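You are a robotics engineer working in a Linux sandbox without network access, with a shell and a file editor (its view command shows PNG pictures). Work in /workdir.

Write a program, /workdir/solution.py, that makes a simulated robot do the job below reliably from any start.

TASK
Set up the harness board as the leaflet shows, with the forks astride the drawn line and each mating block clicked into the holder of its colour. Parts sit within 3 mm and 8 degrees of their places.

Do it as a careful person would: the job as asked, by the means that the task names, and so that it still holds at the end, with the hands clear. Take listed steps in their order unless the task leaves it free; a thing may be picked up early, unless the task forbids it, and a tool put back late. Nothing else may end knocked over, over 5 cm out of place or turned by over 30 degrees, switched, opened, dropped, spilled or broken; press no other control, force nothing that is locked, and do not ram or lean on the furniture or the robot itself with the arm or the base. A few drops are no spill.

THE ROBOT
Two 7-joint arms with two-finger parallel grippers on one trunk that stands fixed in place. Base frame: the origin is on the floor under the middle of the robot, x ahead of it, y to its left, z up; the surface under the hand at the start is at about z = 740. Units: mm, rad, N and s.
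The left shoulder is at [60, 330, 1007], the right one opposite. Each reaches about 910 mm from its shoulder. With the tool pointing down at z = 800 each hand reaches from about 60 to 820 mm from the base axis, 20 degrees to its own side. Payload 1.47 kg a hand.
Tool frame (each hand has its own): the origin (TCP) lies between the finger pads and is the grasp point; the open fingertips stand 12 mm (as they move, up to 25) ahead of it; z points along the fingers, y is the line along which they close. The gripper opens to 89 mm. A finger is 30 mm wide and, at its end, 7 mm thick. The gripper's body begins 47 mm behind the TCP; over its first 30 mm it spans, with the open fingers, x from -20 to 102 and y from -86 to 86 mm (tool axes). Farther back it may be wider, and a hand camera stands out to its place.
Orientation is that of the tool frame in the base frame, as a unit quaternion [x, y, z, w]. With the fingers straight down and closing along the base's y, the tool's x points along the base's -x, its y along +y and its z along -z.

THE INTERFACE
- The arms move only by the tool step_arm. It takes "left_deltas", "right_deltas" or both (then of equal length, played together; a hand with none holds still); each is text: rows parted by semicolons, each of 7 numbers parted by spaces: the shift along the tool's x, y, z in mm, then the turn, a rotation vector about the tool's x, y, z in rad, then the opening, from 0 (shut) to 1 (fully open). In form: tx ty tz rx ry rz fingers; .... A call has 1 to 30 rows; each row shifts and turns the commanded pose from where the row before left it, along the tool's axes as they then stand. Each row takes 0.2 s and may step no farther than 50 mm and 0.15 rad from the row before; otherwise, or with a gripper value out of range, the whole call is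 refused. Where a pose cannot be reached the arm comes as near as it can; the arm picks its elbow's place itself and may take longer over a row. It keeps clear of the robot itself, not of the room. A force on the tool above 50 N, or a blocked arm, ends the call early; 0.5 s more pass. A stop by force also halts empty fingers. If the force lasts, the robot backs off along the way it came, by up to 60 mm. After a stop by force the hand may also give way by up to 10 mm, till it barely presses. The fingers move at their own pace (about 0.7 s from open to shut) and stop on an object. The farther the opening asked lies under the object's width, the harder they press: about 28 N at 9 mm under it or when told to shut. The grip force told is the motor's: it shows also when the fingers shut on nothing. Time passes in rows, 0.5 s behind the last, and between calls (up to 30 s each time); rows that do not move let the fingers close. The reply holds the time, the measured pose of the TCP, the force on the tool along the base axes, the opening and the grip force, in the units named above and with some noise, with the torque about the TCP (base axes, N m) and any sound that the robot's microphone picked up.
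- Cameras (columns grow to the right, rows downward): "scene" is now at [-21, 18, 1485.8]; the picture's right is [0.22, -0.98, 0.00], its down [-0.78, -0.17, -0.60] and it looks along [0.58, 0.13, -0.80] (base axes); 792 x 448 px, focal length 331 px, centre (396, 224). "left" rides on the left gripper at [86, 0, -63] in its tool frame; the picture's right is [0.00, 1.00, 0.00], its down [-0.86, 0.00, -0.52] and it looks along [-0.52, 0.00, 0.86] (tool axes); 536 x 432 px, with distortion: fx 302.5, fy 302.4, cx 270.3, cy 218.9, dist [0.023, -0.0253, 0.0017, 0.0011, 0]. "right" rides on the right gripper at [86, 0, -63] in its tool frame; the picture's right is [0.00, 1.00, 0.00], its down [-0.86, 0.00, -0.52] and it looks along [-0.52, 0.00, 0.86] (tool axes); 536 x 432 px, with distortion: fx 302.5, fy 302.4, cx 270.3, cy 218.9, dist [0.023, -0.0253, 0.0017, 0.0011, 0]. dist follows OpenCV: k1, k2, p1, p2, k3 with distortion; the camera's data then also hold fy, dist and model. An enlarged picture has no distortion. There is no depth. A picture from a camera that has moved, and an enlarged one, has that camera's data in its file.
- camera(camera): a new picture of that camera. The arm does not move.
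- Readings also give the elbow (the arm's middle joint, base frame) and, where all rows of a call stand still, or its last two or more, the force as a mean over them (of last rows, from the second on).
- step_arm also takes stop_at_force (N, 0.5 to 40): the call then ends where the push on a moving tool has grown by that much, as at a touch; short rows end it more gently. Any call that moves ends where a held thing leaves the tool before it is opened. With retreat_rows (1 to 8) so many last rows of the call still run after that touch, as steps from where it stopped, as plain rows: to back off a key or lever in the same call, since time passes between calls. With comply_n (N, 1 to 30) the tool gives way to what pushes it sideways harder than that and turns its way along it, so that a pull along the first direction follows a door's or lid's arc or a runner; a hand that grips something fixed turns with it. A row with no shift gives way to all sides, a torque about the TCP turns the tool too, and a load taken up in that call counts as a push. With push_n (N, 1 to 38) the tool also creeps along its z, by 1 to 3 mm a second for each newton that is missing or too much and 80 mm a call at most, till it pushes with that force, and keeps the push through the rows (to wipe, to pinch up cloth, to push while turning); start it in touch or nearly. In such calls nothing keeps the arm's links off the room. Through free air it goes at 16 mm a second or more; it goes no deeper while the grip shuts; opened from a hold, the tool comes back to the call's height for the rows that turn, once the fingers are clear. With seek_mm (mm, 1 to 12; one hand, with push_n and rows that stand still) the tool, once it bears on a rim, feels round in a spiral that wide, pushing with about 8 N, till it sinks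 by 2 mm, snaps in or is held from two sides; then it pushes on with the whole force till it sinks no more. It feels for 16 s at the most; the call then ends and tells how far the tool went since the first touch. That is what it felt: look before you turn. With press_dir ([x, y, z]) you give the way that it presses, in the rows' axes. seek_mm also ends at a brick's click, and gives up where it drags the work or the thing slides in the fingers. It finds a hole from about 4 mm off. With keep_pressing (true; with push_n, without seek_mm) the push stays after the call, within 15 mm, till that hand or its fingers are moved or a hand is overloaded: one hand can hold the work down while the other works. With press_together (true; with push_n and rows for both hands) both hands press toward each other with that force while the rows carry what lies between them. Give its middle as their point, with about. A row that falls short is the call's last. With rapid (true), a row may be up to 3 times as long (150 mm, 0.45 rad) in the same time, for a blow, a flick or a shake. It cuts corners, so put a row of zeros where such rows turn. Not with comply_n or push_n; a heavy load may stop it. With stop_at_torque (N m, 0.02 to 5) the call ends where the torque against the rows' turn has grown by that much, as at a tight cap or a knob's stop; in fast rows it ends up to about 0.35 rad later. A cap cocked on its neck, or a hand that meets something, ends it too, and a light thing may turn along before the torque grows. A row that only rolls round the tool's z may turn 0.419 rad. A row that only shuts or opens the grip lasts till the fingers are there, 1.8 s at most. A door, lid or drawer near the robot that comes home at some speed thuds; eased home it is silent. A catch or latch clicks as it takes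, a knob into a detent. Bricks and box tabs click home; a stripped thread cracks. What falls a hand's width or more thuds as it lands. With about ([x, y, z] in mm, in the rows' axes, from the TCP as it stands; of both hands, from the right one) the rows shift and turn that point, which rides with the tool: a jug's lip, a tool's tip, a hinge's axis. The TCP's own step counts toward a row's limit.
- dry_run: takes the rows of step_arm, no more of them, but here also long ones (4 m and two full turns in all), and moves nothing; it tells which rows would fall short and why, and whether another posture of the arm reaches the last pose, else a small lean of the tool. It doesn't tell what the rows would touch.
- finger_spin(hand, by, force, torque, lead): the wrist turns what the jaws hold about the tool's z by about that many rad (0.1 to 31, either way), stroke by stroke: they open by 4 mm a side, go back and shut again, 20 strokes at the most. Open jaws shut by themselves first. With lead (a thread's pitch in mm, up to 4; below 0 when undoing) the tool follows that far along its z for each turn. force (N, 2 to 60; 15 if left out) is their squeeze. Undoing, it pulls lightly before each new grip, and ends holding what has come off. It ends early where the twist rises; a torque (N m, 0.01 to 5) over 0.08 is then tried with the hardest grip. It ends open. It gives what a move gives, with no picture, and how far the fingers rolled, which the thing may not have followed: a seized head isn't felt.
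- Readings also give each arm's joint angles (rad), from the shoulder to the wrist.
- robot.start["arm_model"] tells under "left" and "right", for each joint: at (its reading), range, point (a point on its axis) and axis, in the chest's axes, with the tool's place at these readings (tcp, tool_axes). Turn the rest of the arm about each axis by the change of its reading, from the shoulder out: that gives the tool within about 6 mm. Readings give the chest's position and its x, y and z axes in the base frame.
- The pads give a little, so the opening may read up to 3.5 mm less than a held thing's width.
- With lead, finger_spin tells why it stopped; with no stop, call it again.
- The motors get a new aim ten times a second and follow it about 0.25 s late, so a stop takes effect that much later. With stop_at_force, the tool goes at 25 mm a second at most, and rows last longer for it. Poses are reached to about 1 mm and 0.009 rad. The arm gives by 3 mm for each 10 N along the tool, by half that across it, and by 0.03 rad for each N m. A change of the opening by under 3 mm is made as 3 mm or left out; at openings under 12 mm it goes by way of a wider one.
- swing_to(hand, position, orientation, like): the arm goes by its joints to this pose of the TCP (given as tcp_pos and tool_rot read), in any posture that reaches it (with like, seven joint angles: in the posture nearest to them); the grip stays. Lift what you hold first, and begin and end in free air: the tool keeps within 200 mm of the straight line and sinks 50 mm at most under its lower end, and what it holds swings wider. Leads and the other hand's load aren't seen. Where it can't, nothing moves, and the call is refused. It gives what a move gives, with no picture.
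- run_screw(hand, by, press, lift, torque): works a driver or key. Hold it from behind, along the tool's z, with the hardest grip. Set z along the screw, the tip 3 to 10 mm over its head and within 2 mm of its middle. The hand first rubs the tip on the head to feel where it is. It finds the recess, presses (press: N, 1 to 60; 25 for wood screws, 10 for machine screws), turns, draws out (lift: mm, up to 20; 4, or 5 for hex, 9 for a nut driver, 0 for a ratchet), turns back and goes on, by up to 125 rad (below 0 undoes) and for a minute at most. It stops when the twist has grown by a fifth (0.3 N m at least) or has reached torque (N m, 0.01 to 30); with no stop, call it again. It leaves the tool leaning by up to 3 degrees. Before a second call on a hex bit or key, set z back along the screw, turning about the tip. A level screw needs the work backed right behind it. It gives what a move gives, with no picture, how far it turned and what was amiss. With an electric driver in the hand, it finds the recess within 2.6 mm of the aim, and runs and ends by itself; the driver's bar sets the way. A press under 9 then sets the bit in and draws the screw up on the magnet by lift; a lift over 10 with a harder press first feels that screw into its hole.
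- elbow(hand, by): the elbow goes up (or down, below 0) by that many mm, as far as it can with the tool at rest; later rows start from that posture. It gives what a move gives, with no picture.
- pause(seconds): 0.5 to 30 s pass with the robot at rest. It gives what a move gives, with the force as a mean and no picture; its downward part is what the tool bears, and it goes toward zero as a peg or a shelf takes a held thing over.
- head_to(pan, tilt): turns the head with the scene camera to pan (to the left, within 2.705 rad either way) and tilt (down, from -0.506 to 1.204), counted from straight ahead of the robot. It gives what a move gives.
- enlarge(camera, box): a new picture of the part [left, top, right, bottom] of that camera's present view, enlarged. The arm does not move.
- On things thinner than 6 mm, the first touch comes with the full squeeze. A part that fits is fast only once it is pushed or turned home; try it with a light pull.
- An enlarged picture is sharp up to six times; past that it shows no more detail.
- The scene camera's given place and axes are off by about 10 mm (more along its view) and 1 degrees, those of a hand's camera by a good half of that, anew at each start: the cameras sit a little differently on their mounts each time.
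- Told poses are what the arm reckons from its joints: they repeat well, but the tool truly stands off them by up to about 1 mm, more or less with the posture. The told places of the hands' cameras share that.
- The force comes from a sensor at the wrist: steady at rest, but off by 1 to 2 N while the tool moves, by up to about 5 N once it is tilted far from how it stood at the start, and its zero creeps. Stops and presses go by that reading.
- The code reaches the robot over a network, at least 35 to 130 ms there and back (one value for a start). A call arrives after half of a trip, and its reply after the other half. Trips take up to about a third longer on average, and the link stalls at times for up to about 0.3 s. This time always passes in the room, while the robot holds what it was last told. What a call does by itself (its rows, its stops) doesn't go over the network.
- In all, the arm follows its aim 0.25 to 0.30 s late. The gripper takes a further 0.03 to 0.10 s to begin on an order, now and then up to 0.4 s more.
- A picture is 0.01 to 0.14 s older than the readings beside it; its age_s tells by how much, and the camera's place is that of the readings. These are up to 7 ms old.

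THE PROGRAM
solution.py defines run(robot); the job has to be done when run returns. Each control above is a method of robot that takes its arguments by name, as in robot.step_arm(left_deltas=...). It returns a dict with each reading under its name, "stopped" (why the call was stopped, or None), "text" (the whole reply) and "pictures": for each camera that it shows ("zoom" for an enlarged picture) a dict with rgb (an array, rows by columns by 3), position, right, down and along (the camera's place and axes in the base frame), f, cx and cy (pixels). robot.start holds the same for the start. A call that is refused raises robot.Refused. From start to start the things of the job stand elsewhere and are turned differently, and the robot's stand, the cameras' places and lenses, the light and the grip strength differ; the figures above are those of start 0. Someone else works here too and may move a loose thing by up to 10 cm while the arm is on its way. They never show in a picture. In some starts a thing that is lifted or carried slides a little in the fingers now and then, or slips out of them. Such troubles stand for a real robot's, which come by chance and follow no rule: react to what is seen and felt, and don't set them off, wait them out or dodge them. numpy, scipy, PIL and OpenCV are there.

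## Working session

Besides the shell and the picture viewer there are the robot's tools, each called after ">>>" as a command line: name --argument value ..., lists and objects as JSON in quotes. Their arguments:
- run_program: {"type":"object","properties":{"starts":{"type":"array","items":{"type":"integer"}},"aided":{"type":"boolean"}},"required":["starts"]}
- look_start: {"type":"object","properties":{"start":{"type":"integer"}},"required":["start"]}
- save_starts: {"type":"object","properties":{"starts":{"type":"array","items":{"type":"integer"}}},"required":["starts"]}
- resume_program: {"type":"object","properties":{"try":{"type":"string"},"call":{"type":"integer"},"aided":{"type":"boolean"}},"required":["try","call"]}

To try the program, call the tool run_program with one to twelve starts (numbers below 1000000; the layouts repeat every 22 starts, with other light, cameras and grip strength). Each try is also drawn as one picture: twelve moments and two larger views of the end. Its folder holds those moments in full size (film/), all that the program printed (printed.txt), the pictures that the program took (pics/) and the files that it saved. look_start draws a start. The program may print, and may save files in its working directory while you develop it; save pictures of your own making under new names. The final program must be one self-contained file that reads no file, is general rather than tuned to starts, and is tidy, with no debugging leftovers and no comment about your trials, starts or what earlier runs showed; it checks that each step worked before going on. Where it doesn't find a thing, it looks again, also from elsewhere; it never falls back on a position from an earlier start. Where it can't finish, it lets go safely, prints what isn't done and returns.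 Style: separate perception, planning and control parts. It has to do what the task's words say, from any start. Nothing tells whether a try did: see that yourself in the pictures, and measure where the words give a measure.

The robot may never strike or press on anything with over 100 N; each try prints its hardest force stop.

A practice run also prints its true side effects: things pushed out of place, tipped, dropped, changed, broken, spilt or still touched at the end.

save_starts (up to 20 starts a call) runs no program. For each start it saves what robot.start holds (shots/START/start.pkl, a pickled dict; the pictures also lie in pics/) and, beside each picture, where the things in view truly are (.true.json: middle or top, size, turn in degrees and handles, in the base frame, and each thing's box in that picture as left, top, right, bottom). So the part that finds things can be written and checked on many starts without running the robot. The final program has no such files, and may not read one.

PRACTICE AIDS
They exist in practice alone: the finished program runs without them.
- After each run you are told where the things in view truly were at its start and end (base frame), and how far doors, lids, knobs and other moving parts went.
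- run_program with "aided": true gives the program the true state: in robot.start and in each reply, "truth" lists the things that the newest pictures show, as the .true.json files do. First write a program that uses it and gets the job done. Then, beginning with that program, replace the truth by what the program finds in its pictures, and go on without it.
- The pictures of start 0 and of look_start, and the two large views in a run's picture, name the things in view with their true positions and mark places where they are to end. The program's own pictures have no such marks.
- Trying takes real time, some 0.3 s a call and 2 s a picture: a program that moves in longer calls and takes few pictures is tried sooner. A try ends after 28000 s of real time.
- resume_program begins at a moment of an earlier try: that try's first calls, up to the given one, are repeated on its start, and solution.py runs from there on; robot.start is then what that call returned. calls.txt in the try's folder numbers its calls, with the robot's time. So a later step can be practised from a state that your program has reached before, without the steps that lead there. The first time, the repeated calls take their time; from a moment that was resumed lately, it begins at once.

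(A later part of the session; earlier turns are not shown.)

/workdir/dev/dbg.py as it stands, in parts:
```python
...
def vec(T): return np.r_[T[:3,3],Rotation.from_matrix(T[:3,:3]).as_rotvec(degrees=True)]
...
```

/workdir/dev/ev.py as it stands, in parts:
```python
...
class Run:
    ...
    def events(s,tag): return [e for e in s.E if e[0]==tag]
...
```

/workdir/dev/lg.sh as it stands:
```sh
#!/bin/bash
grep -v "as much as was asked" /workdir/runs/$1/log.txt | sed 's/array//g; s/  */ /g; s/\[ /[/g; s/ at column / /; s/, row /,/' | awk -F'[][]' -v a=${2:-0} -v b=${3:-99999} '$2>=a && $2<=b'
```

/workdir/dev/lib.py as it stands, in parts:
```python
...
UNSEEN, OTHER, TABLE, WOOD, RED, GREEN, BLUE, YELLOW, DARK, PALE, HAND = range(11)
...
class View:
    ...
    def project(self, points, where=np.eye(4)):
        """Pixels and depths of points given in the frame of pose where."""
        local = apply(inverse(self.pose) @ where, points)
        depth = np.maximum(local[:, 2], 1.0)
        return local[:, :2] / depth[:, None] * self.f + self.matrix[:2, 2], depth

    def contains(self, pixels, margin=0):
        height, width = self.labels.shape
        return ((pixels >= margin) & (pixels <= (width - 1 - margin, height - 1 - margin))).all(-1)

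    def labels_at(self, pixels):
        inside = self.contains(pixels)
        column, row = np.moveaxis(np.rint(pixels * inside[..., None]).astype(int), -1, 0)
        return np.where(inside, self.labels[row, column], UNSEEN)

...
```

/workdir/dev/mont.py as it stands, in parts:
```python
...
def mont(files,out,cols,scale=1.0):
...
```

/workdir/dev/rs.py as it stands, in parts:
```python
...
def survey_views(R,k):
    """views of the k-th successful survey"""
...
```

>>> run_program --starts '[111,112,113,114,115,116,117,118,119,120,121]'

```text
start 111: the program ran to its end; ended at 1003 s after 575 calls; force stops 0; side effects: none; picture: runs/031_start111/film.png
truly, at the start (base frame, mm): harness board middle [525.0, -101.0, 750.0], turned 1.0 degrees; wire fork middle [516.0, 62.0, 747.0], turned -26.0 degrees; wire fork middle [440.0, 174.0, 771.0], turned 97.0 degrees; wire fork middle [730.0, 58.0, 771.0], turned 175.0 degrees; wire fork middle [424.0, 79.0, 771.0], turned 15.0 degrees; wire fork middle [518.0, 305.0, 771.0], turned 85.0 degrees; corner post middle [275.0, 51.0, 770.0], turned 124.0 degrees; corner post middle [771.0, 187.0, 770.0], turned 145.0 degrees; corner post middle [641.0, 260.0, 770.0], turned 23.0 degrees; corner post middle [377.0, 38.0, 770.0], turned -117.0 degrees; green holder middle [799.0, -403.0, 755.0], turned 29.0 degrees; red holder middle [563.0, -506.0, 755.0], turned 141.0 degrees; blue holder middle [421.0, -276.0, 755.0], turned -65.0 degrees; green mating block middle [433.0, -356.0, 749.0], turned 0.0 degrees; red mating block middle [673.0, -358.0, 749.0], turned 175.0 degrees; blue mating block middle [548.0, -424.0, 749.0], turned 27.0 degrees
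truly, at the end (base frame, mm): harness board middle [525.0, -101.0, 750.0], turned 1.0 degrees; wire fork middle [445.0, -103.0, 777.0], turned 91.0 degrees; wire fork middle [525.0, -101.0, 777.0], turned 92.0 degrees; wire fork middle [484.0, -62.0, 777.0], turned 1.0 degrees; wire fork middle [567.0, -140.0, 777.0], turned -178.0 degrees; wire fork middle [605.0, -59.0, 777.0], turned 91.0 degrees; corner post middle [484.0, -22.0, 776.0], turned 90.0 degrees; corner post middle [404.0, -24.0, 776.0], turned 1.0 degrees; corner post middle [565.0, -100.0, 776.0], turned 95.0 degrees; corner post middle [485.0, -102.0, 776.0], turned 92.0 degrees; green holder middle [588.0, -179.0, 761.0], turned -179.0 degrees; red holder middle [406.0, -124.0, 761.0], turned 91.0 degrees; blue holder middle [644.0, -38.0, 761.0], turned 92.0 degrees; green mating block middle [588.0, -179.0, 780.0], turned -179.0 degrees; red mating block middle [406.0, -124.0, 780.0], turned 91.0 degrees; blue mating block middle [644.0, -38.0, 780.0], turned -88.0 degrees
The board is set up.
calls 576 real 1367 in robot 1011

start 112: the program ran to its end; ended at 945 s after 547 calls; force stops 0; side effects: none; picture: runs/031_start112/film.png
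truly, at the start (base frame, mm): harness board middle [604.0, 75.0, 750.0], turned -92.0 degrees; wire fork middle [373.0, 393.0, 771.0], turned -3.0 degrees; wire fork middle [438.0, 100.0, 771.0], turned 101.0 degrees; wire fork middle [738.0, 332.0, 771.0], turned 168.0 degrees; wire fork middle [356.0, 214.0, 771.0], turned -30.0 degrees; wire fork middle [692.0, 269.0, 771.0], turned 62.0 degrees; corner post middle [636.0, 417.0, 770.0], turned 102.0 degrees; corner post middle [744.0, 229.0, 770.0], turned -25.0 degrees; corner post middle [448.0, 175.0, 770.0], turned 137.0 degrees; corner post middle [520.0, 455.0, 770.0], turned -120.0 degrees; green holder middle [765.0, -187.0, 758.0], turned -43.0 degrees; red holder middle [425.0, -47.0, 755.0], turned -114.0 degrees; blue holder middle [372.0, 59.0, 755.0], turned -18.0 degrees; green mating block middle [304.0, -56.0, 749.0], turned 129.0 degrees; red mating block middle [431.0, -122.0, 749.0], turned 39.0 degrees; blue mating block middle [690.0, -276.0, 749.0], turned -100.0 degrees
truly, at the end (base frame, mm): harness board middle [604.0, 75.0, 750.0], turned -92.0 degrees; wire fork middle [606.0, 155.0, 777.0], turned -2.0 degrees; wire fork middle [641.0, -6.0, 777.0], turned 179.0 degrees; wire fork middle [563.0, 36.0, 777.0], turned -92.0 degrees; wire fork middle [604.0, 75.0, 777.0], turned -1.0 degrees; wire fork middle [645.0, 114.0, 777.0], turned -92.0 degrees; corner post middle [685.0, 113.0, 776.0], turned -1.0 degrees; corner post middle [605.0, 115.0, 776.0], turned -2.0 degrees; corner post middle [602.0, 35.0, 776.0], turned -91.0 degrees; corner post middle [687.0, 193.0, 776.0], turned -92.0 degrees; green holder middle [522.0, 17.0, 761.0], turned -92.0 degrees; red holder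 middle [587.0, 196.0, 761.0], turned 179.0 degrees; blue holder middle [660.0, -46.0, 761.0], turned 178.0 degrees; green mating block middle [522.0, 17.0, 780.0], turned 88.0 degrees; red mating block middle [587.0, 196.0, 780.0], turned -1.0 degrees; blue mating block middle [660.0, -46.0, 780.0], turned 178.0 degrees
Setback: the left hand was stopped as it rose.
The board is set up.
calls 548 real 1234 in robot 910

start 113: the program ran to its end; ended at 1124 s after 632 calls; force stops 0; side effects: none; picture: runs/031_start113/film.png
truly, at the start (base frame, mm): harness board middle [587.0, -60.0, 750.0], turned -90.0 degrees; wire fork middle [412.0, 32.0, 771.0], turned -5.0 degrees; wire fork middle [309.0, -55.0, 771.0], turned 127.0 degrees; wire fork middle [417.0, -76.0, 771.0], turned -176.0 degrees; wire fork middle [730.0, -98.0, 771.0], turned 103.0 degrees; wire fork middle [673.0, 283.0, 771.0], turned -89.0 degrees; corner post middle [354.0, 171.0, 770.0], turned -116.0 degrees; corner post middle [611.0, 246.0, 770.0], turned 40.0 degrees; corner post middle [513.0, 270.0, 770.0], turned -76.0 degrees; corner post middle [743.0, 54.0, 770.0], turned -158.0 degrees; green holder middle [784.0, -335.0, 755.0], turned -67.0 degrees; red holder middle [516.0, -385.0, 753.0], turned -176.0 degrees; blue holder middle [362.0, -360.0, 753.0], turned 128.0 degrees; green mating block middle [727.0, -168.0, 749.0], turned 28.0 degrees; red mating block middle [598.0, -408.0, 749.0], turned 33.0 degrees; blue mating block middle [401.0, -132.0, 749.0], turned -48.0 degrees
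truly, at the end (base frame, mm): harness board middle [587.0, -60.0, 750.0], turned -90.0 degrees; wire fork middle [587.0, 20.0, 777.0], turned -179.0 degrees; wire fork middle [587.0, -60.0, 777.0], turned 0.0 degrees; wire fork middle [627.0, -140.0, 777.0], turned -180.0 degrees; wire fork middle [547.0, -100.0, 777.0], turned -90.0 degrees; wire fork middle [627.0, -20.0, 777.0], turned -90.0 degrees; corner post middle [667.0, -20.0, 776.0], turned -89.0 degrees; corner post middle [587.0, -20.0, 776.0], turned 0.0 degrees; corner post middle [667.0, 60.0, 776.0], turned -89.0 degrees; corner post middle [587.0, -100.0, 776.0], turned 91.0 degrees; green holder middle [507.0, -120.0, 761.0], turned -90.0 degrees; red holder middle [567.0, 60.0, 761.0], turned 0.0 degrees; blue holder middle [648.0, -180.0, 761.0], turned 0.0 degrees; green mating block middle [507.0, -120.0, 780.0], turned 90.0 degrees; red mating block middle [567.0, 60.0, 780.0], turned -180.0 degrees; blue mating block middle [648.0, -180.0, 780.0], turned -180.0 degrees
Setback: the right hand was stopped as it rose.
The board is set up.
calls 633 real 1467 in robot 1106

start 114: the program ran to its end; ended at 837 s after 504 calls; force stops 0; side effects: none; picture: runs/031_start114/film.png
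truly, at the start (base frame, mm): harness board middle [488.0, 67.0, 750.0], turned -1.0 degrees; wire fork middle [557.0, 205.0, 771.0], turned -131.0 degrees; wire fork middle [376.0, 248.0, 771.0], turned -87.0 degrees; wire fork middle [688.0, 378.0, 771.0], turned -178.0 degrees; wire fork middle [720.0, 210.0, 771.0], turned 10.0 degrees; wire fork middle [729.0, 325.0, 771.0], turned -177.0 degrees; corner post middle [508.0, 387.0, 770.0], turned -64.0 degrees; corner post middle [814.0, 314.0, 770.0], turned -164.0 degrees; corner post middle [636.0, 365.0, 770.0], turned -48.0 degrees; corner post middle [439.0, 264.0, 770.0], turned 46.0 degrees; green holder middle [434.0, -223.0, 755.0], turned -95.0 degrees; red holder middle [457.0, -91.0, 755.0], turned 123.0 degrees; blue holder middle [556.0, -315.0, 755.0], turned 110.0 degrees; green mating block middle [704.0, -314.0, 749.0], turned -119.0 degrees; red mating block middle [711.0, -84.0, 749.0], turned -134.0 degrees; blue mating block middle [641.0, -280.0, 749.0], turned -177.0 degrees
truly, at the end (base frame, mm): harness board middle [489.0, 67.0, 750.0], turned -1.0 degrees; wire fork middle [528.0, 26.0, 777.0], turned -1.0 degrees; wire fork middle [570.0, 105.0, 777.0], turned -91.0 degrees; wire fork middle [489.0, 67.0, 777.0], turned 89.0 degrees; wire fork middle [408.0, 68.0, 777.0], turned 89.0 degrees; wire fork middle [450.0, 108.0, 777.0], turned -1.0 degrees; corner post middle [529.0, 65.0, 776.0], turned -3.0 degrees; corner post middle [371.0, 149.0, 776.0], turned -1.0 degrees; corner post middle [451.0, 147.0, 776.0], turned -92.0 degrees; corner post middle [449.0, 67.0, 776.0], turned -90.0 degrees; green holder middle [547.0, -15.0, 761.0], turned -1.0 degrees; red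 holder middle [368.0, 50.0, 761.0], turned 88.0 degrees; blue holder middle [610.0, 123.0, 761.0], turned 89.0 degrees; green mating block middle [547.0, -15.0, 780.0], turned 179.0 degrees; red mating block middle [368.0, 50.0, 780.0], turned 88.0 degrees; blue mating block middle [610.0, 123.0, 780.0], turned -91.0 degrees
The board is set up.
calls 505 real 1204 in robot 877

start 115: the program ran to its end; ended at 854 s after 494 calls; force stops 0; side effects: none; picture: runs/031_start115/film.png
truly, at the start (base frame, mm): harness board middle [579.0, 117.0, 750.0], turned -91.0 degrees; wire fork middle [498.0, 454.0, 771.0], turned 104.0 degrees; wire fork middle [379.0, 336.0, 771.0], turned 32.0 degrees; wire fork middle [741.0, 344.0, 771.0], turned 153.0 degrees; wire fork middle [435.0, 295.0, 771.0], turned -62.0 degrees; wire fork middle [372.0, 64.0, 771.0], turned -25.0 degrees; corner post middle [646.0, 426.0, 770.0], turned -62.0 degrees; corner post middle [424.0, 188.0, 770.0], turned 86.0 degrees; corner post middle [404.0, 440.0, 770.0], turned -34.0 degrees; corner post middle [724.0, 132.0, 770.0], turned -43.0 degrees; green holder middle [482.0, -336.0, 755.0], turned -94.0 degrees; red holder middle [692.0, -297.0, 755.0], turned -127.0 degrees; blue holder middle [799.0, -175.0, 755.0], turned -2.0 degrees; green mating block middle [720.0, 43.0, 749.0], turned -150.0 degrees; red mating block middle [304.0, 27.0, 749.0], turned -131.0 degrees; blue mating block middle [686.0, -224.0, 749.0], turned -43.0 degrees
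truly, at the end (base frame, mm): harness board middle [579.0, 117.0, 750.0], turned -91.0 degrees; wire fork middle [619.0, 156.0, 777.0], turned 88.0 degrees; wire fork middle [581.0, 197.0, 777.0], turned 179.0 degrees; wire fork middle [538.0, 78.0, 777.0], turned -92.0 degrees; wire fork middle [579.0, 117.0, 777.0], turned 178.0 degrees; wire fork middle [617.0, 36.0, 777.0], turned 0.0 degrees; corner post middle [660.0, 155.0, 776.0], turned -1.0 degrees; corner post middle [662.0, 235.0, 776.0], turned -91.0 degrees; corner post middle [578.0, 77.0, 776.0], turned 89.0 degrees; corner post middle [580.0, 157.0, 776.0], turned -3.0 degrees; green holder middle [497.0, 59.0, 761.0], turned -91.0 degrees; red holder middle [561.0, 238.0, 761.0], turned -1.0 degrees; blue holder middle [636.0, -4.0, 761.0], turned -1.0 degrees; green mating block middle [497.0, 59.0, 780.0], turned 89.0 degrees; red mating block middle [561.0, 238.0, 780.0], turned 178.0 degrees; blue mating block middle [636.0, -4.0, 780.0], turned 179.0 degrees
The board is set up.
calls 495 real 1171 in robot 858

start 116: the program ran to its end; ended at 981 s after 587 calls; force stops 0; side effects: none; picture: runs/031_start116/film.png
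truly, at the start (base frame, mm): harness board middle [687.0, 90.0, 750.0], turned -90.0 degrees; wire fork middle [822.0, 264.0, 771.0], turned 16.0 degrees; wire fork middle [624.0, 432.0, 771.0], turned 54.0 degrees; wire fork middle [769.0, 416.0, 771.0], turned -144.0 degrees; wire fork middle [427.0, 226.0, 771.0], turned -132.0 degrees; wire fork middle [722.0, 434.0, 771.0], turned 73.0 degrees; corner post middle [540.0, 261.0, 770.0], turned -125.0 degrees; corner post middle [493.0, 148.0, 770.0], turned 136.0 degrees; corner post middle [842.0, 320.0, 770.0], turned 54.0 degrees; corner post middle [493.0, 311.0, 770.0], turned -107.0 degrees; green holder middle [451.0, 34.0, 755.0], turned 81.0 degrees; red holder middle [487.0, -169.0, 755.0], turned 83.0 degrees; blue holder middle [591.0, -245.0, 755.0], turned -142.0 degrees; green mating block middle [833.0, 47.0, 749.0], turned -119.0 degrees; red mating block middle [832.0, -259.0, 749.0], turned 106.0 degrees; blue mating block middle [503.0, -27.0, 749.0], turned 25.0 degrees
truly, at the end (base frame, mm): harness board middle [687.0, 90.0, 750.0], turned -90.0 degrees; wire fork middle [687.0, 170.0, 777.0], turned 0.0 degrees; wire fork middle [727.0, 10.0, 777.0], turned 180.0 degrees; wire fork middle [647.0, 50.0, 777.0], turned -90.0 degrees; wire fork middle [727.0, 130.0, 777.0], turned 90.0 degrees; wire fork middle [687.0, 90.0, 777.0], turned 0.0 degrees; corner post middle [687.0, 50.0, 776.0], turned 90.0 degrees; corner post middle [767.0, 130.0, 776.0], turned -89.0 degrees; corner post middle [687.0, 130.0, 776.0], turned -2.0 degrees; corner post middle [767.0, 210.0, 776.0], turned 88.0 degrees; green holder middle [607.0, 30.0, 761.0], turned 90.0 degrees; red holder middle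 [667.0, 210.0, 761.0], turned 0.0 degrees; blue holder middle [747.0, -30.0, 761.0], turned -180.0 degrees; green mating block middle [607.0, 30.0, 780.0], turned 90.0 degrees; red mating block middle [667.0, 210.0, 780.0], turned 0.0 degrees; blue mating block middle [747.0, -30.0, 780.0], turned 180.0 degrees
Setback: the fingers missed a holder.
The board is set up.
calls 588 real 1383 in robot 1042

start 117: the program ran to its end; ended at 1018 s after 614 calls; force stops 0; side effects: none; picture: runs/031_start117/film.png
truly, at the start (base frame, mm): harness board middle [509.0, 74.0, 750.0], turned 1.0 degrees; wire fork middle [517.0, 231.0, 771.0], turned 14.0 degrees; wire fork middle [404.0, 343.0, 771.0], turned -159.0 degrees; wire fork middle [578.0, 448.0, 771.0], turned -105.0 degrees; wire fork middle [620.0, 408.0, 771.0], turned 138.0 degrees; wire fork middle [688.0, 214.0, 771.0], turned -43.0 degrees; corner post middle [744.0, 79.0, 770.0], turned 136.0 degrees; corner post middle [392.0, 240.0, 770.0], turned 111.0 degrees; corner post middle [378.0, 295.0, 770.0], turned 141.0 degrees; corner post middle [743.0, 194.0, 770.0], turned -165.0 degrees; green holder middle [411.0, -80.0, 755.0], turned 5.0 degrees; red holder middle [539.0, -345.0, 755.0], turned -46.0 degrees; blue holder middle [640.0, -219.0, 755.0], turned 27.0 degrees; green mating block middle [607.0, -299.0, 749.0], turned -59.0 degrees; red mating block middle [744.0, 22.0, 749.0], turned -135.0 degrees; blue mating block middle [319.0, -28.0, 749.0], turned 54.0 degrees
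truly, at the end (base frame, mm): harness board middle [509.0, 74.0, 750.0], turned 1.0 degrees; wire fork middle [588.0, 116.0, 777.0], turned -88.0 degrees; wire fork middle [429.0, 73.0, 777.0], turned 91.0 degrees; wire fork middle [509.0, 74.0, 777.0], turned 91.0 degrees; wire fork middle [468.0, 113.0, 777.0], turned 1.0 degrees; wire fork middle [550.0, 35.0, 777.0], turned 2.0 degrees; corner post middle [467.0, 153.0, 776.0], turned -90.0 degrees; corner post middle [549.0, 76.0, 776.0], turned 91.0 degrees; corner post middle [387.0, 152.0, 776.0], turned -89.0 degrees; corner post middle [469.0, 73.0, 776.0], turned 2.0 degrees; green holder middle [571.0, -4.0, 761.0], turned -179.0 degrees; red holder middle [390.0, 52.0, 761.0], turned -89.0 degrees; blue holder middle [628.0, 137.0, 761.0], turned -89.0 degrees; green mating block middle [571.0, -4.0, 780.0], turned 1.0 degrees; red mating block middle [390.0, 52.0, 780.0], turned 91.0 degrees; blue mating block middle [628.0, 137.0, 780.0], turned -89.0 degrees
Setback: the right arm was stopped on its way.
The board is set up.
calls 615 real 1326 in robot 997

start 118: the program ran to its end; ended at 1083 s after 614 calls; force stops 0; side effects: none; picture: runs/031_start118/film.png
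truly, at the start (base frame, mm): harness board middle [587.0, -60.0, 750.0], turned -90.0 degrees; wire fork middle [750.0, 91.0, 771.0], turned -14.0 degrees; wire fork middle [413.0, 189.0, 771.0], turned -32.0 degrees; wire fork middle [735.0, 225.0, 771.0], turned 68.0 degrees; wire fork middle [583.0, 335.0, 752.0], turned -92.0 degrees; wire fork middle [750.0, 48.0, 771.0], turned -78.0 degrees; corner post middle [562.0, 277.0, 750.0], turned 61.0 degrees; corner post middle [433.0, 8.0, 770.0], turned -96.0 degrees; corner post middle [374.0, 40.0, 770.0], turned 139.0 degrees; corner post middle [402.0, 230.0, 770.0], turned 178.0 degrees; green holder middle [535.0, -396.0, 755.0], turned -167.0 degrees; red holder middle [730.0, -82.0, 755.0], turned -127.0 degrees; blue holder middle [404.0, -108.0, 755.0], turned -131.0 degrees; green mating block middle [774.0, -330.0, 749.0], turned -148.0 degrees; red mating block middle [746.0, -178.0, 749.0], turned 12.0 degrees; blue mating block middle [428.0, -419.0, 749.0], turned 125.0 degrees
truly, at the end (base frame, mm): harness board middle [587.0, -60.0, 750.0], turned -90.0 degrees; wire fork middle [587.0, -60.0, 777.0], turned 0.0 degrees; wire fork middle [627.0, -20.0, 777.0], turned -90.0 degrees; wire fork middle [587.0, 20.0, 777.0], turned 0.0 degrees; wire fork middle [548.0, -100.0, 777.0], turned 90.0 degrees; wire fork middle [627.0, -140.0, 777.0], turned 179.0 degrees; corner post middle [587.0, -100.0, 776.0], turned 178.0 degrees; corner post middle [667.0, 60.0, 776.0], turned -92.0 degrees; corner post middle [667.0, -20.0, 776.0], turned 1.0 degrees; corner post middle [587.0, -20.0, 776.0], turned 90.0 degrees; green holder middle [507.0, -120.0, 761.0], turned 90.0 degrees; red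 holder middle [567.0, 60.0, 761.0], turned 0.0 degrees; blue holder middle [648.0, -180.0, 761.0], turned 0.0 degrees; green mating block middle [507.0, -120.0, 780.0], turned 90.0 degrees; red mating block middle [567.0, 60.0, 780.0], turned 0.0 degrees; blue mating block middle [648.0, -180.0, 780.0], turned -179.0 degrees
Setback: there is no way on with a fork.
The board is set up.
calls 615 real 1450 in robot 1081

start 119: the program ran to its end; ended at 848 s after 502 calls; force stops 0; side effects: none; picture: runs/031_start119/film.png
truly, at the start (base frame, mm): harness board middle [593.0, 7.0, 750.0], turned -89.0 degrees; wire fork middle [408.0, 145.0, 771.0], turned 159.0 degrees; wire fork middle [659.0, 344.0, 771.0], turned -74.0 degrees; wire fork middle [357.0, 113.0, 771.0], turned 150.0 degrees; wire fork middle [411.0, 24.0, 771.0], turned -63.0 degrees; wire fork middle [559.0, 327.0, 771.0], turned 48.0 degrees; corner post middle [439.0, -79.0, 770.0], turned 100.0 degrees; corner post middle [790.0, 242.0, 770.0], turned -89.0 degrees; corner post middle [714.0, 325.0, 770.0], turned -96.0 degrees; corner post middle [734.0, 91.0, 770.0], turned 10.0 degrees; green holder middle [411.0, -198.0, 755.0], turned 167.0 degrees; red holder middle [544.0, -354.0, 755.0], turned 102.0 degrees; blue holder middle [617.0, -369.0, 755.0], turned -9.0 degrees; green mating block middle [770.0, -340.0, 749.0], turned -125.0 degrees; red mating block middle [734.0, 6.0, 749.0], turned 80.0 degrees; blue mating block middle [446.0, -134.0, 749.0], turned -114.0 degrees
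truly, at the end (base frame, mm): harness board middle [594.0, 7.0, 750.0], turned -89.0 degrees; wire fork middle [592.0, 87.0, 777.0], turned 2.0 degrees; wire fork middle [632.0, 48.0, 777.0], turned -88.0 degrees; wire fork middle [554.0, -34.0, 777.0], turned 91.0 degrees; wire fork middle [635.0, -72.0, 777.0], turned 1.0 degrees; wire fork middle [593.0, 7.0, 777.0], turned -179.0 degrees; corner post middle [673.0, 49.0, 776.0], turned -2.0 degrees; corner post middle [593.0, 47.0, 776.0], turned -179.0 degrees; corner post middle [671.0, 129.0, 776.0], turned -178.0 degrees; corner post middle [594.0, -33.0, 776.0], turned 1.0 degrees; green holder middle [515.0, -55.0, 761.0], turned 91.0 degrees; red holder middle [571.0, 126.0, 761.0], turned -179.0 degrees; blue holder middle [657.0, -112.0, 761.0], turned -179.0 degrees; green mating block middle [515.0, -55.0, 780.0], turned -89.0 degrees; red mating block middle [571.0, 126.0, 780.0], turned 1.0 degrees; blue mating block middle [657.0, -112.0, 780.0], turned 1.0 degrees
The board is set up.
calls 503 real 1169 in robot 851

start 120: the program ran to its end; ended at 1212 s after 714 calls; force stops 0; side effects: none; picture: runs/031_start120/film.png
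truly, at the start (base frame, mm): harness board middle [637.0, 40.0, 750.0], turned -90.0 degrees; wire fork middle [766.0, 352.0, 771.0], turned 79.0 degrees; wire fork middle [482.0, 277.0, 771.0], turned 164.0 degrees; wire fork middle [475.0, 123.0, 771.0], turned 16.0 degrees; wire fork middle [662.0, 375.0, 771.0], turned -154.0 degrees; wire fork middle [390.0, 344.0, 771.0], turned 109.0 degrees; corner post middle [577.0, 359.0, 770.0], turned 111.0 degrees; corner post middle [771.0, 189.0, 770.0], turned -50.0 degrees; corner post middle [779.0, 98.0, 770.0], turned -103.0 degrees; corner post middle [720.0, 403.0, 770.0], turned 27.0 degrees; green holder middle [778.0, -186.0, 755.0], turned 128.0 degrees; red holder middle [432.0, -189.0, 755.0], turned 72.0 degrees; blue holder middle [516.0, -347.0, 755.0], turned -100.0 degrees; green mating block middle [504.0, -276.0, 749.0], turned 18.0 degrees; red mating block middle [691.0, -281.0, 749.0], turned 30.0 degrees; blue mating block middle [588.0, -306.0, 749.0], turned -177.0 degrees
truly, at the end (base frame, mm): harness board middle [637.0, 40.0, 750.0], turned -90.0 degrees; wire fork middle [637.0, 40.0, 777.0], turned 0.0 degrees; wire fork middle [637.0, 120.0, 777.0], turned 0.0 degrees; wire fork middle [677.0, -40.0, 777.0], turned -180.0 degrees; wire fork middle [677.0, 80.0, 777.0], turned -90.0 degrees; wire fork middle [597.0, 0.0, 777.0], turned 90.0 degrees; corner post middle [717.0, 80.0, 776.0], turned -92.0 degrees; corner post middle [637.0, 0.0, 776.0], turned -90.0 degrees; corner post middle [637.0, 80.0, 776.0], turned -90.0 degrees; corner post middle [717.0, 160.0, 776.0], turned 180.0 degrees; green holder middle [557.0, -20.0, 761.0], turned -90.0 degrees; red holder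 middle [617.0, 160.0, 761.0], turned 0.0 degrees; blue holder middle [697.0, -80.0, 761.0], turned 0.0 degrees; green mating block middle [557.0, -20.0, 780.0], turned 90.0 degrees; red mating block middle [617.0, 160.0, 780.0], turned 180.0 degrees; blue mating block middle [697.0, -80.0, 780.0], turned 180.0 degrees
Setback: the left hand was stopped as it rose.
Setback: the fingers missed a holder.
Setback: the right arm was stopped on its way.
The board is set up.
calls 715 real 1527 in robot 1168

start 121: the program ran to its end; ended at 1017 s after 621 calls; force stops 0; side effects: none; picture: runs/031_start121/film.png
truly, at the start (base frame, mm): harness board middle [428.0, -43.0, 750.0], turned 3.0 degrees; wire fork middle [567.0, 283.0, 771.0], turned -40.0 degrees; wire fork middle [612.0, -71.0, 771.0], turned 53.0 degrees; wire fork middle [884.0, 144.0, 771.0], turned 60.0 degrees; wire fork middle [665.0, -18.0, 771.0], turned 24.0 degrees; wire fork middle [764.0, 126.0, 771.0], turned 21.0 degrees; corner post middle [470.0, 158.0, 770.0], turned -15.0 degrees; corner post middle [660.0, 26.0, 770.0], turned -123.0 degrees; corner post middle [741.0, 292.0, 770.0], turned 28.0 degrees; corner post middle [652.0, 298.0, 770.0], turned 108.0 degrees; green holder middle [758.0, -82.0, 755.0], turned -85.0 degrees; red holder middle [752.0, -173.0, 755.0], turned 71.0 degrees; blue holder middle [526.0, -205.0, 755.0], turned -21.0 degrees; green mating block middle [670.0, -128.0, 749.0], turned 120.0 degrees; red mating block middle [507.0, -393.0, 749.0], turned 150.0 degrees; blue mating block middle [417.0, -199.0, 749.0], turned -123.0 degrees
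truly, at the end (base frame, mm): harness board middle [428.0, -43.0, 750.0], turned 3.0 degrees; wire fork middle [505.0, 2.0, 777.0], turned -87.0 degrees; wire fork middle [470.0, -80.0, 777.0], turned -176.0 degrees; wire fork middle [348.0, -47.0, 777.0], turned -87.0 degrees; wire fork middle [428.0, -42.0, 777.0], turned 94.0 degrees; wire fork middle [386.0, -5.0, 777.0], turned 3.0 degrees; corner post middle [468.0, -40.0, 776.0], turned 90.0 degrees; corner post middle [304.0, 31.0, 776.0], turned 92.0 degrees; corner post middle [388.0, -45.0, 776.0], turned 92.0 degrees; corner post middle [384.0, 35.0, 776.0], turned -176.0 degrees; green holder middle [493.0, -119.0, 761.0], turned 3.0 degrees; red holder middle [309.0, -69.0, 761.0], turned -87.0 degrees; blue holder middle [545.0, 24.0, 761.0], turned -87.0 degrees; green mating block middle [493.0, -119.0, 780.0], turned -176.0 degrees; red mating block middle [309.0, -69.0, 780.0], turned 93.0 degrees; blue mating block middle [545.0, 24.0, 780.0], turned -87.0 degrees
Setback: something on the bench has moved.
The board is set up.
calls 622 real 1404 in robot 1041
```

```bash
cd /workdir/dev; for s in 112 113 116 117 118 120 121; do echo == $s; ./lg.sh 031_start$s | grep -v " seat \| home \|feel\|grip" | grep -B3 -A2 SETBACK | cut -c1-135; done;  grep -h "PUSH" ../runs/031*/log.txt | awk '{k=$3" "$5; n[k]++; if ($9>3 ) m[k]++} END{for(k in n) print k,n[k],m[k]+0}'; grep -c "reply None.*snap" ../runs/031*/log.txt | tr '\n' ' ' | sed 's/..\/runs\/031_start//g; s/\/log.txt//g'
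```

```text
== 112
[426] PLAN block [420. -240. 748.9] red block 0,2.5 left w 28 tilt 64>-26 final cost 4.4
[434] rest block (([420.4, -239.8, 749.5]), ([-0.2, 0.6, 0.4, -0.1, -0.2, -0. ])) sup 0.87 
[440] reply stopped in row 6 (left hand): the held thing left the tool; the commanded pose is now the []
[440] SETBACK the left hand was stopped as it rose
[507] SURVEY [603.4 75.3 760. -0. -0. -91.7] 15 parts, 1 loose
[507] PLAN block [428.5 -240.6 749. ] red block 0,2.5 left w 28 tilt 64>-26 final cost 7.0
== 113
[405] PLAN block [375. 120. 755.] blue block 6,0.5 right w 28 tilt 0>0 final cost 0.9
[413] rest block (([375.7, 121.4, 754.6]), ([-0.8, -1.3, -0.4, 0.3, 0.3, 0.3])) sup 1.00 
[419] reply stopped in row 7 (right hand): the held thing left the tool; the commanded pose is now the []
[419] SETBACK the right hand was stopped as it rose
[483] SURVEY [587.7 -60. 760. 0. 0. -90. ] 15 parts, 3 loose
[483] PLAN block [407.4 127.8 753.9] blue block 6,0.5 left w 18 tilt 51>-39 final cost 4.7
== 116
[285] PUSH holder w 56 tilt 26 short 0.6 False
[288] PLAN holder [450.9 34.1 754.8] green holder 4.5,4 left w 56 tilt -0>0 final cost 0.9
[296] rest holder (([451.1, 34.1, 755.8]), ([-0.1, -0.3, 1. , -0.2, 0.3, 0.1])) sup 1.00 
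[301] SETBACK the fingers missed a holder
[363] SURVEY [687. 90.3 760. -0. -0. -90. ] 15 parts, 5 loose
[363] PLAN holder [483.8 76.1 755. ] green holder 4.5,4 left w 56 tilt 0>0 final cost 0.8
== 117
[351] rest block (([607. , -299.8, 749.3]), ([1. , 0.5, -0. , -0.1, 0.1, 0. ])) sup 0.99 
[358] held block (([607.3, -299.9, 841.9]), ([0.5, 0.8, -0.6, 0.1, -0.6, -0. ])) sup 0.93 
[359] reply stopped (right hand): the held thing left the tool; the commanded pose is now the measured []
[359] SETBACK the right arm was stopped on its way
[436] SURVEY [509.7 74.9 760. 0. 0. 1.4] 15 parts, 3 loose
[436] PLAN block [587.9 -60. 748.9] green block 4.5,4 left w 30 tilt -0>0 [367.5 -122.1 748.9] cost 11.1
== 118
[271] PLAN fork [583.6 334.7 751.6] fork 4,3 left w 16 tilt 12>12 [375. 165. 744.1] cost 14.9
[278] rest fork (([583. , 335.3, 752.1]), ([-0.2, 0.7, 0.6, 0.2, -0.3, -0.4])) sup 0.99 
[285] held fork (([582.8, 329.3, 858.1]), ([-4.3, -0. , -0.1, 0.4, -20.5, 0.2])) sup 0.73 
[285] SETBACK there is no way on with a fork
[349] SURVEY [587.2 -60.2 760. 0. 0. -90. ] 15 parts, 7 loose
[349] PLAN fork [582.1 304.7 751.6] fork 4,3 left w 12 tilt -1>-1 [375. 165. 744.1] cost 10.7
== 120
[204] PLAN fork [482.6 277.3 770.9] fork 3,2 left w 26 tilt -0>-0 final cost 0.9
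[209] rest fork (([482.7, 276.8, 771. ]), ([-0.3, 0.4, 0. , 0. , 0.1, 1.8])) sup 0.93 
[215] reply stopped in row 6 (left hand): the held thing left the tool; the commanded pose is now the []
[215] SETBACK the left hand was stopped as it rose
[276] SURVEY [637.1 40.4 760. 0. 0. -90. ] 15 parts, 9 loose
[276] PLAN fork [765.9 352.2 770.9] fork 3,2 left w 26 tilt 13>13 final cost 1.2
--
[341] PUSH fork w 26 tilt -40 short 0.9 False
[344] PLAN holder [515.8 -346.6 755. ] blue holder 6,0.5 right w 56 tilt -0>0 final cost 1.2
[351] rest holder (([515.5, -346.3, 755.1]), ([0.3, 0.4, 0.1, 0.1, -0.1, -0.2])) sup 1.00 
[356] SETBACK the fingers missed a holder
[418] SURVEY [637. 40.3 760. 0. 0. -90. ] 15 parts, 6 loose
[418] PLAN holder [446.8 -366.8 754.9] blue holder 6,0.5 right w 56 tilt 64>-26 [412.5 12.9 752.9] cost 9.8
--
[583] rest block (([691.8, -280.3, 749. ]), ([0.4, 0. , -0.5, -0.4, 0. , 0.1])) sup 0.88 
[590] held block (([692.3, -279.9, 839.8]), ([0.3, -0.3, -0.2, 0.5, 0.2, -0.4])) sup 0.84 
[592] reply stopped (right hand): the held thing left the tool; the commanded pose is now the measured ['heard: thud']
[592] SETBACK the right arm was stopped on its way
[653] SURVEY [637.1 40.3 760. 0. 0. -90. ] 15 parts, 1 loose
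[653] PLAN block [337.9 -493.1 755. ] red block 0,2.5 right w 28 tilt -26>64 [420. -254.9 748.9] cost 11.2
== 121
[263] held fork (([884.2, 143. , 861.3]), ([-0.1, 0.9, -1.4, 2. , 0.1, 0.1])) sup 0.96 
[268] held fork (([419.2, 164.5, 862.3]), ([-0. , 0.3, 0. , 2. , 0.2, -0.1])) sup 0.95 
[273] PLAN fork [420. 165. 770.9] fork 1,2 left w 26 tilt -0>-0 final cost 0.9
[276] SETBACK something on the bench has moved
[340] SURVEY [427.8 -42.7 760. 0. 0. 3.1] 15 parts, 7 loose
[340] PLAN fork [456.8 164.3 747.4] fork 1,2 right w 26 tilt 3>3 [405. -284.1 748.8] cost 8.6
holder 26 1 0
fork 12 2 0
block 18 2 0
block 28 32 1
holder 56 35 3
post 20 45 1
fork 26 53 0
111:0 112:0 113:1 114:0 115:0 116:1 117:0 118:0 119:0 120:0 121:1 
```

```bash
cd /workdir/dev && for s in 111 112 113 114 115 116 117 118 119 120 121; do ./lg.sh 031_start$s | awk -v s=$s '/PUSH/ && $9>3 {print s": "p2; print s": "p1; print s": "$0} {p2=p1; p1=$0}' | cut -c1-140; done; ./lg.sh 031_start121 255 277 | cut -c1-140
```

```text
113: [605] seat green block 4.5,4 [-0.4 0.6 0.5 -0.1 -0.1 0.2]
113: [608] feel 12 left 17.3
113: [608] PUSH block w 28 tilt -27 short 12.1 False
114: [147] seat post 0,0 [0.4 -0.8 0.5 0. 0. 0. ]
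114: [150] feel 12 left 18.2
114: [150] PUSH post w 20 tilt -25 short 13.0 False
121: [401] seat blue holder 6,0.5 [0.8 -0.8 0.9 0.1 0.1 0.1]
121: [404] feel 12 left 19.2
121: [404] PUSH holder w 56 tilt 0 short 14.0 False
121: [406] seat blue holder 6,0.5 [0.5 -1. 0.7 0. 0.1 0.1]
121: [409] feel 12 left 17.6
121: [409] PUSH holder w 56 tilt 0 short 12.4 False
121: [411] seat blue holder 6,0.5 [0.8 -1.1 1. -0.1 0.1 0.1]
121: [414] feel 12 left 20.4
121: [414] PUSH holder w 56 tilt 0 short 15.2 False
[256] rest fork (([883.7, 143.4, 770.4]), ([0.7, -0.6, -0.5, -0.3, -0.1, -4. ])) sup 0.86 
[261] grip 25.9
[263] held fork (([884.2, 143. , 861.3]), ([-0.1, 0.9, -1.4, 2. , 0.1, 0.1])) sup 0.96 
[268] held fork (([419.2, 164.5, 862.3]), ([-0. , 0.3, 0. , 2. , 0.2, -0.1])) sup 0.95 
[271] feel 3 left 4.7
[273] PLAN fork [420. 165. 770.9] fork 1,2 left w 26 tilt -0>-0 final cost 0.9
[276] SETBACK something on the bench has moved
```

```bash
cd /workdir/dev && export OMP_NUM_THREADS=1 OPENBLAS_NUM_THREADS=1; ./lg.sh 031_start121 383 425 | cut -c1-140; python ev.py 4 0.6 031_start121 401 406 411 416; python - <<'E'
from ev import *
R=Run('031_start121')
print({s:vec(c) for s,c in R.events('bench')[0][6].items()})
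for i in range(401,420):
    n,kw,r=R.L[i]
    s='right' if 'right_deltas' in kw else 'left' if 'left_deltas' in kw else None
    if s: print(i,s,np.array(r[f'{s}_tcp_pos']),Rotation.from_quat(r[f'{s}_tool_rot']).as_euler('zyx',degrees=True),np.array(r[f'{s}_wrist_force']),str(r['stopped'])[:20])
E
```

```text
[385] home fork (([347.1, -47.6, 777.7]), ([-0.6, 0.8, 0.3, 0.5, -0. , -0.9])) sup 0.91 True
[385] PLAN holder [525.5 -205.5 755.1] blue holder 6,0.5 right w 56 tilt -0>0 final cost 1.1
[389] rest holder (([525.8, -204.5, 755.9]), ([0. , -1. , 0.8, 0.2, 0.4, 0.4])) sup 1.00 
[394] grip 55.9
[396] held holder (([524.2, -204.3, 846.4]), ([0.7, 1. , -0.7, 0.5, -0.4, 0.4])) sup 0.97 
[399] held holder (([544.1, 23.5, 846.8]), ([-0. , 0.2, -0.1, -0.2, -0.1, -0.1])) sup 0.96 
[401] held holder (([544. , 24.8, 783.7]), ([-0.1, 0.1, -0.1, 0. , 0.1, 0.1])) sup 0.98 
[401] seat blue holder 6,0.5 [0.8 -0.8 0.9 0.1 0.1 0.1]
[404] feel 12 left 19.2
[404] PUSH holder w 56 tilt 0 short 14.0 False
[406] held holder (([544.1, 24.2, 784.1]), ([0. , -0. , -0. , -0.1, -0. , -0.1])) sup 0.97 
[406] seat blue holder 6,0.5 [0.5 -1. 0.7 0. 0.1 0.1]
[409] feel 12 left 17.6
[409] PUSH holder w 56 tilt 0 short 12.4 False
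[411] held holder (([545.8, 24.3, 783.9]), ([-0. , 1. , -1.2, -0.1, -0. , -0. ])) sup 0.98 
[411] seat blue holder 6,0.5 [0.8 -1.1 1. -0.1 0.1 0.1]
[414] feel 12 left 20.4
[414] PUSH holder w 56 tilt 0 short 15.2 False
[416] held holder (([543.7, 23.8, 783.7]), ([0. , 0.3, -0.3, 0.1, -0. , -0.1])) sup 0.98 
[416] seat blue holder 6,0.5 [0.8 -1. 0.9 0. 0.1 0.2]
[418] PUSH holder w 56 tilt 0 short 0.4 False
[421] home holder (([545.3, 24.7, 762.1]), ([-0. , -0. , 0.2, -0.2, 0. , -0. ])) sup 1.00 True
[421] PLAN holder [757.7 -81.6 755.1] green holder 4.5,4 right w 56 tilt -13>-13 final cost 1.7
{'left': array([-2.16, -3.49,  6.64,  0.01,  0.43,  0.18]), 'right': array([-0.52, -1.51, -9.92,  0.36,  0.41,  0.12])}
402 right [550.7  24.9 808. ] [ -2.63   0.24 179.66] [ 0.  -0.5  0.6] None
403 right [550.7  24.  800.9] [ -2.63   0.24 179.66] [-0.3 -0.8  1.1] stopped in row 11 (r
404 right [551.   24.5 801. ] [ -2.98   0.36 179.44] [ 0.1 -0.2  1.3] stopped in row 9 (ri
405 right [549.2  24.3 810.1] [ -2.98   0.25 179.32] [-0.1 -0.6  0.4] None
407 right [551.4  25.  807.4] [ -2.98   0.35 179.67] [ 0.1 -0.7  0.6] None
408 right [550.9  24.8 801. ] [ -2.98   0.23 179.78] [-0.2 -0.6  0.5] stopped in row 8 (ri
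409 right [549.9  25.  799.3] [ -2.86   0.13 179.54] [-2.2 -1.4  2.3] stopped in row 8 (ri
410 right [550.7  24.3 809.8] [ -2.86   0.24 179.55] [ 0.4 -0.4  0.4] None
412 right [549.2  24.8 805.5] [ -8.02   0.6  179.58] [ 0.2 -0.5  0.4] None
413 right [549.8  25.3 801.1] [ -7.91   0.6  179.58] [ 0.2 -0.5  1.3] stopped in row 9 (ri
414 right [549.6  25.6 801.1] [ -7.91   0.6  179.58] [ 0.2 -0.4  1.2] stopped in row 10 (r
415 right [549.   23.8 809.7] [ -3.09  -0.1  179.54] [-0.2 -0.6  0.1] None
417 right [548.7  25.  807.2] [ -3.09   0.49 178.98] [ 0.1 -0.6  0.8] None
418 right [549.5  24.7 787.1] [ -3.09   0.47 179.55] [-0.1 -1.   1.4] stopped in row 24 (r
419 right [549.5  24.7 787.1] [ -3.09   0.47 179.55] [ 0.1 -0.8  1. ] None
```

View /workdir/dev/a.png

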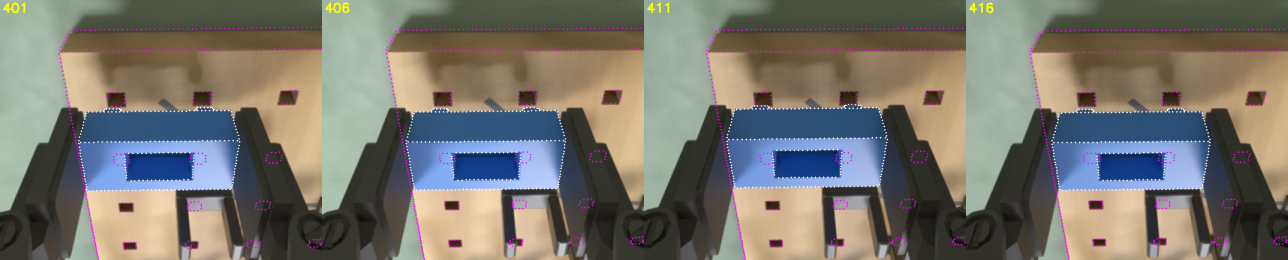

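```bash
cd /workdir/dev && export OMP_NUM_THREADS=1 OPENBLAS_NUM_THREADS=1; cat > t45.py <<'E'
from rs import *
ims=[];lf=[]
for d in sorted(glob.glob('/workdir/runs/03[01]_*')):
    R=Run(d);e,V=survey_views(R,0);B=e[2]
    def rect(v,T,xs,ys):
        X,Y=np.meshgrid(xs,ys);P=np.c_[X.ravel(),Y.ravel(),np.zeros(X.size)];px,dep=v.project(P,T)
        ok=v.contains(px)&(dep>30)&(v.labels_at(px)!=HAND)
        return cv2.remap(bgr(v),px.reshape(*X.shape,2).astype(np.float32),None,cv2.INTER_LINEAR),ok.mean()-np.median(dep)/3000
    ims.append(max((rect(v,B,np.arange(-150,150,1.5),np.arange(105,-105,-1.5)) for v in V),key=lambda r:r[1])[0])
mont(ims,'a.png',6,1)
E
python t45.py
```

```text
(no output)
```

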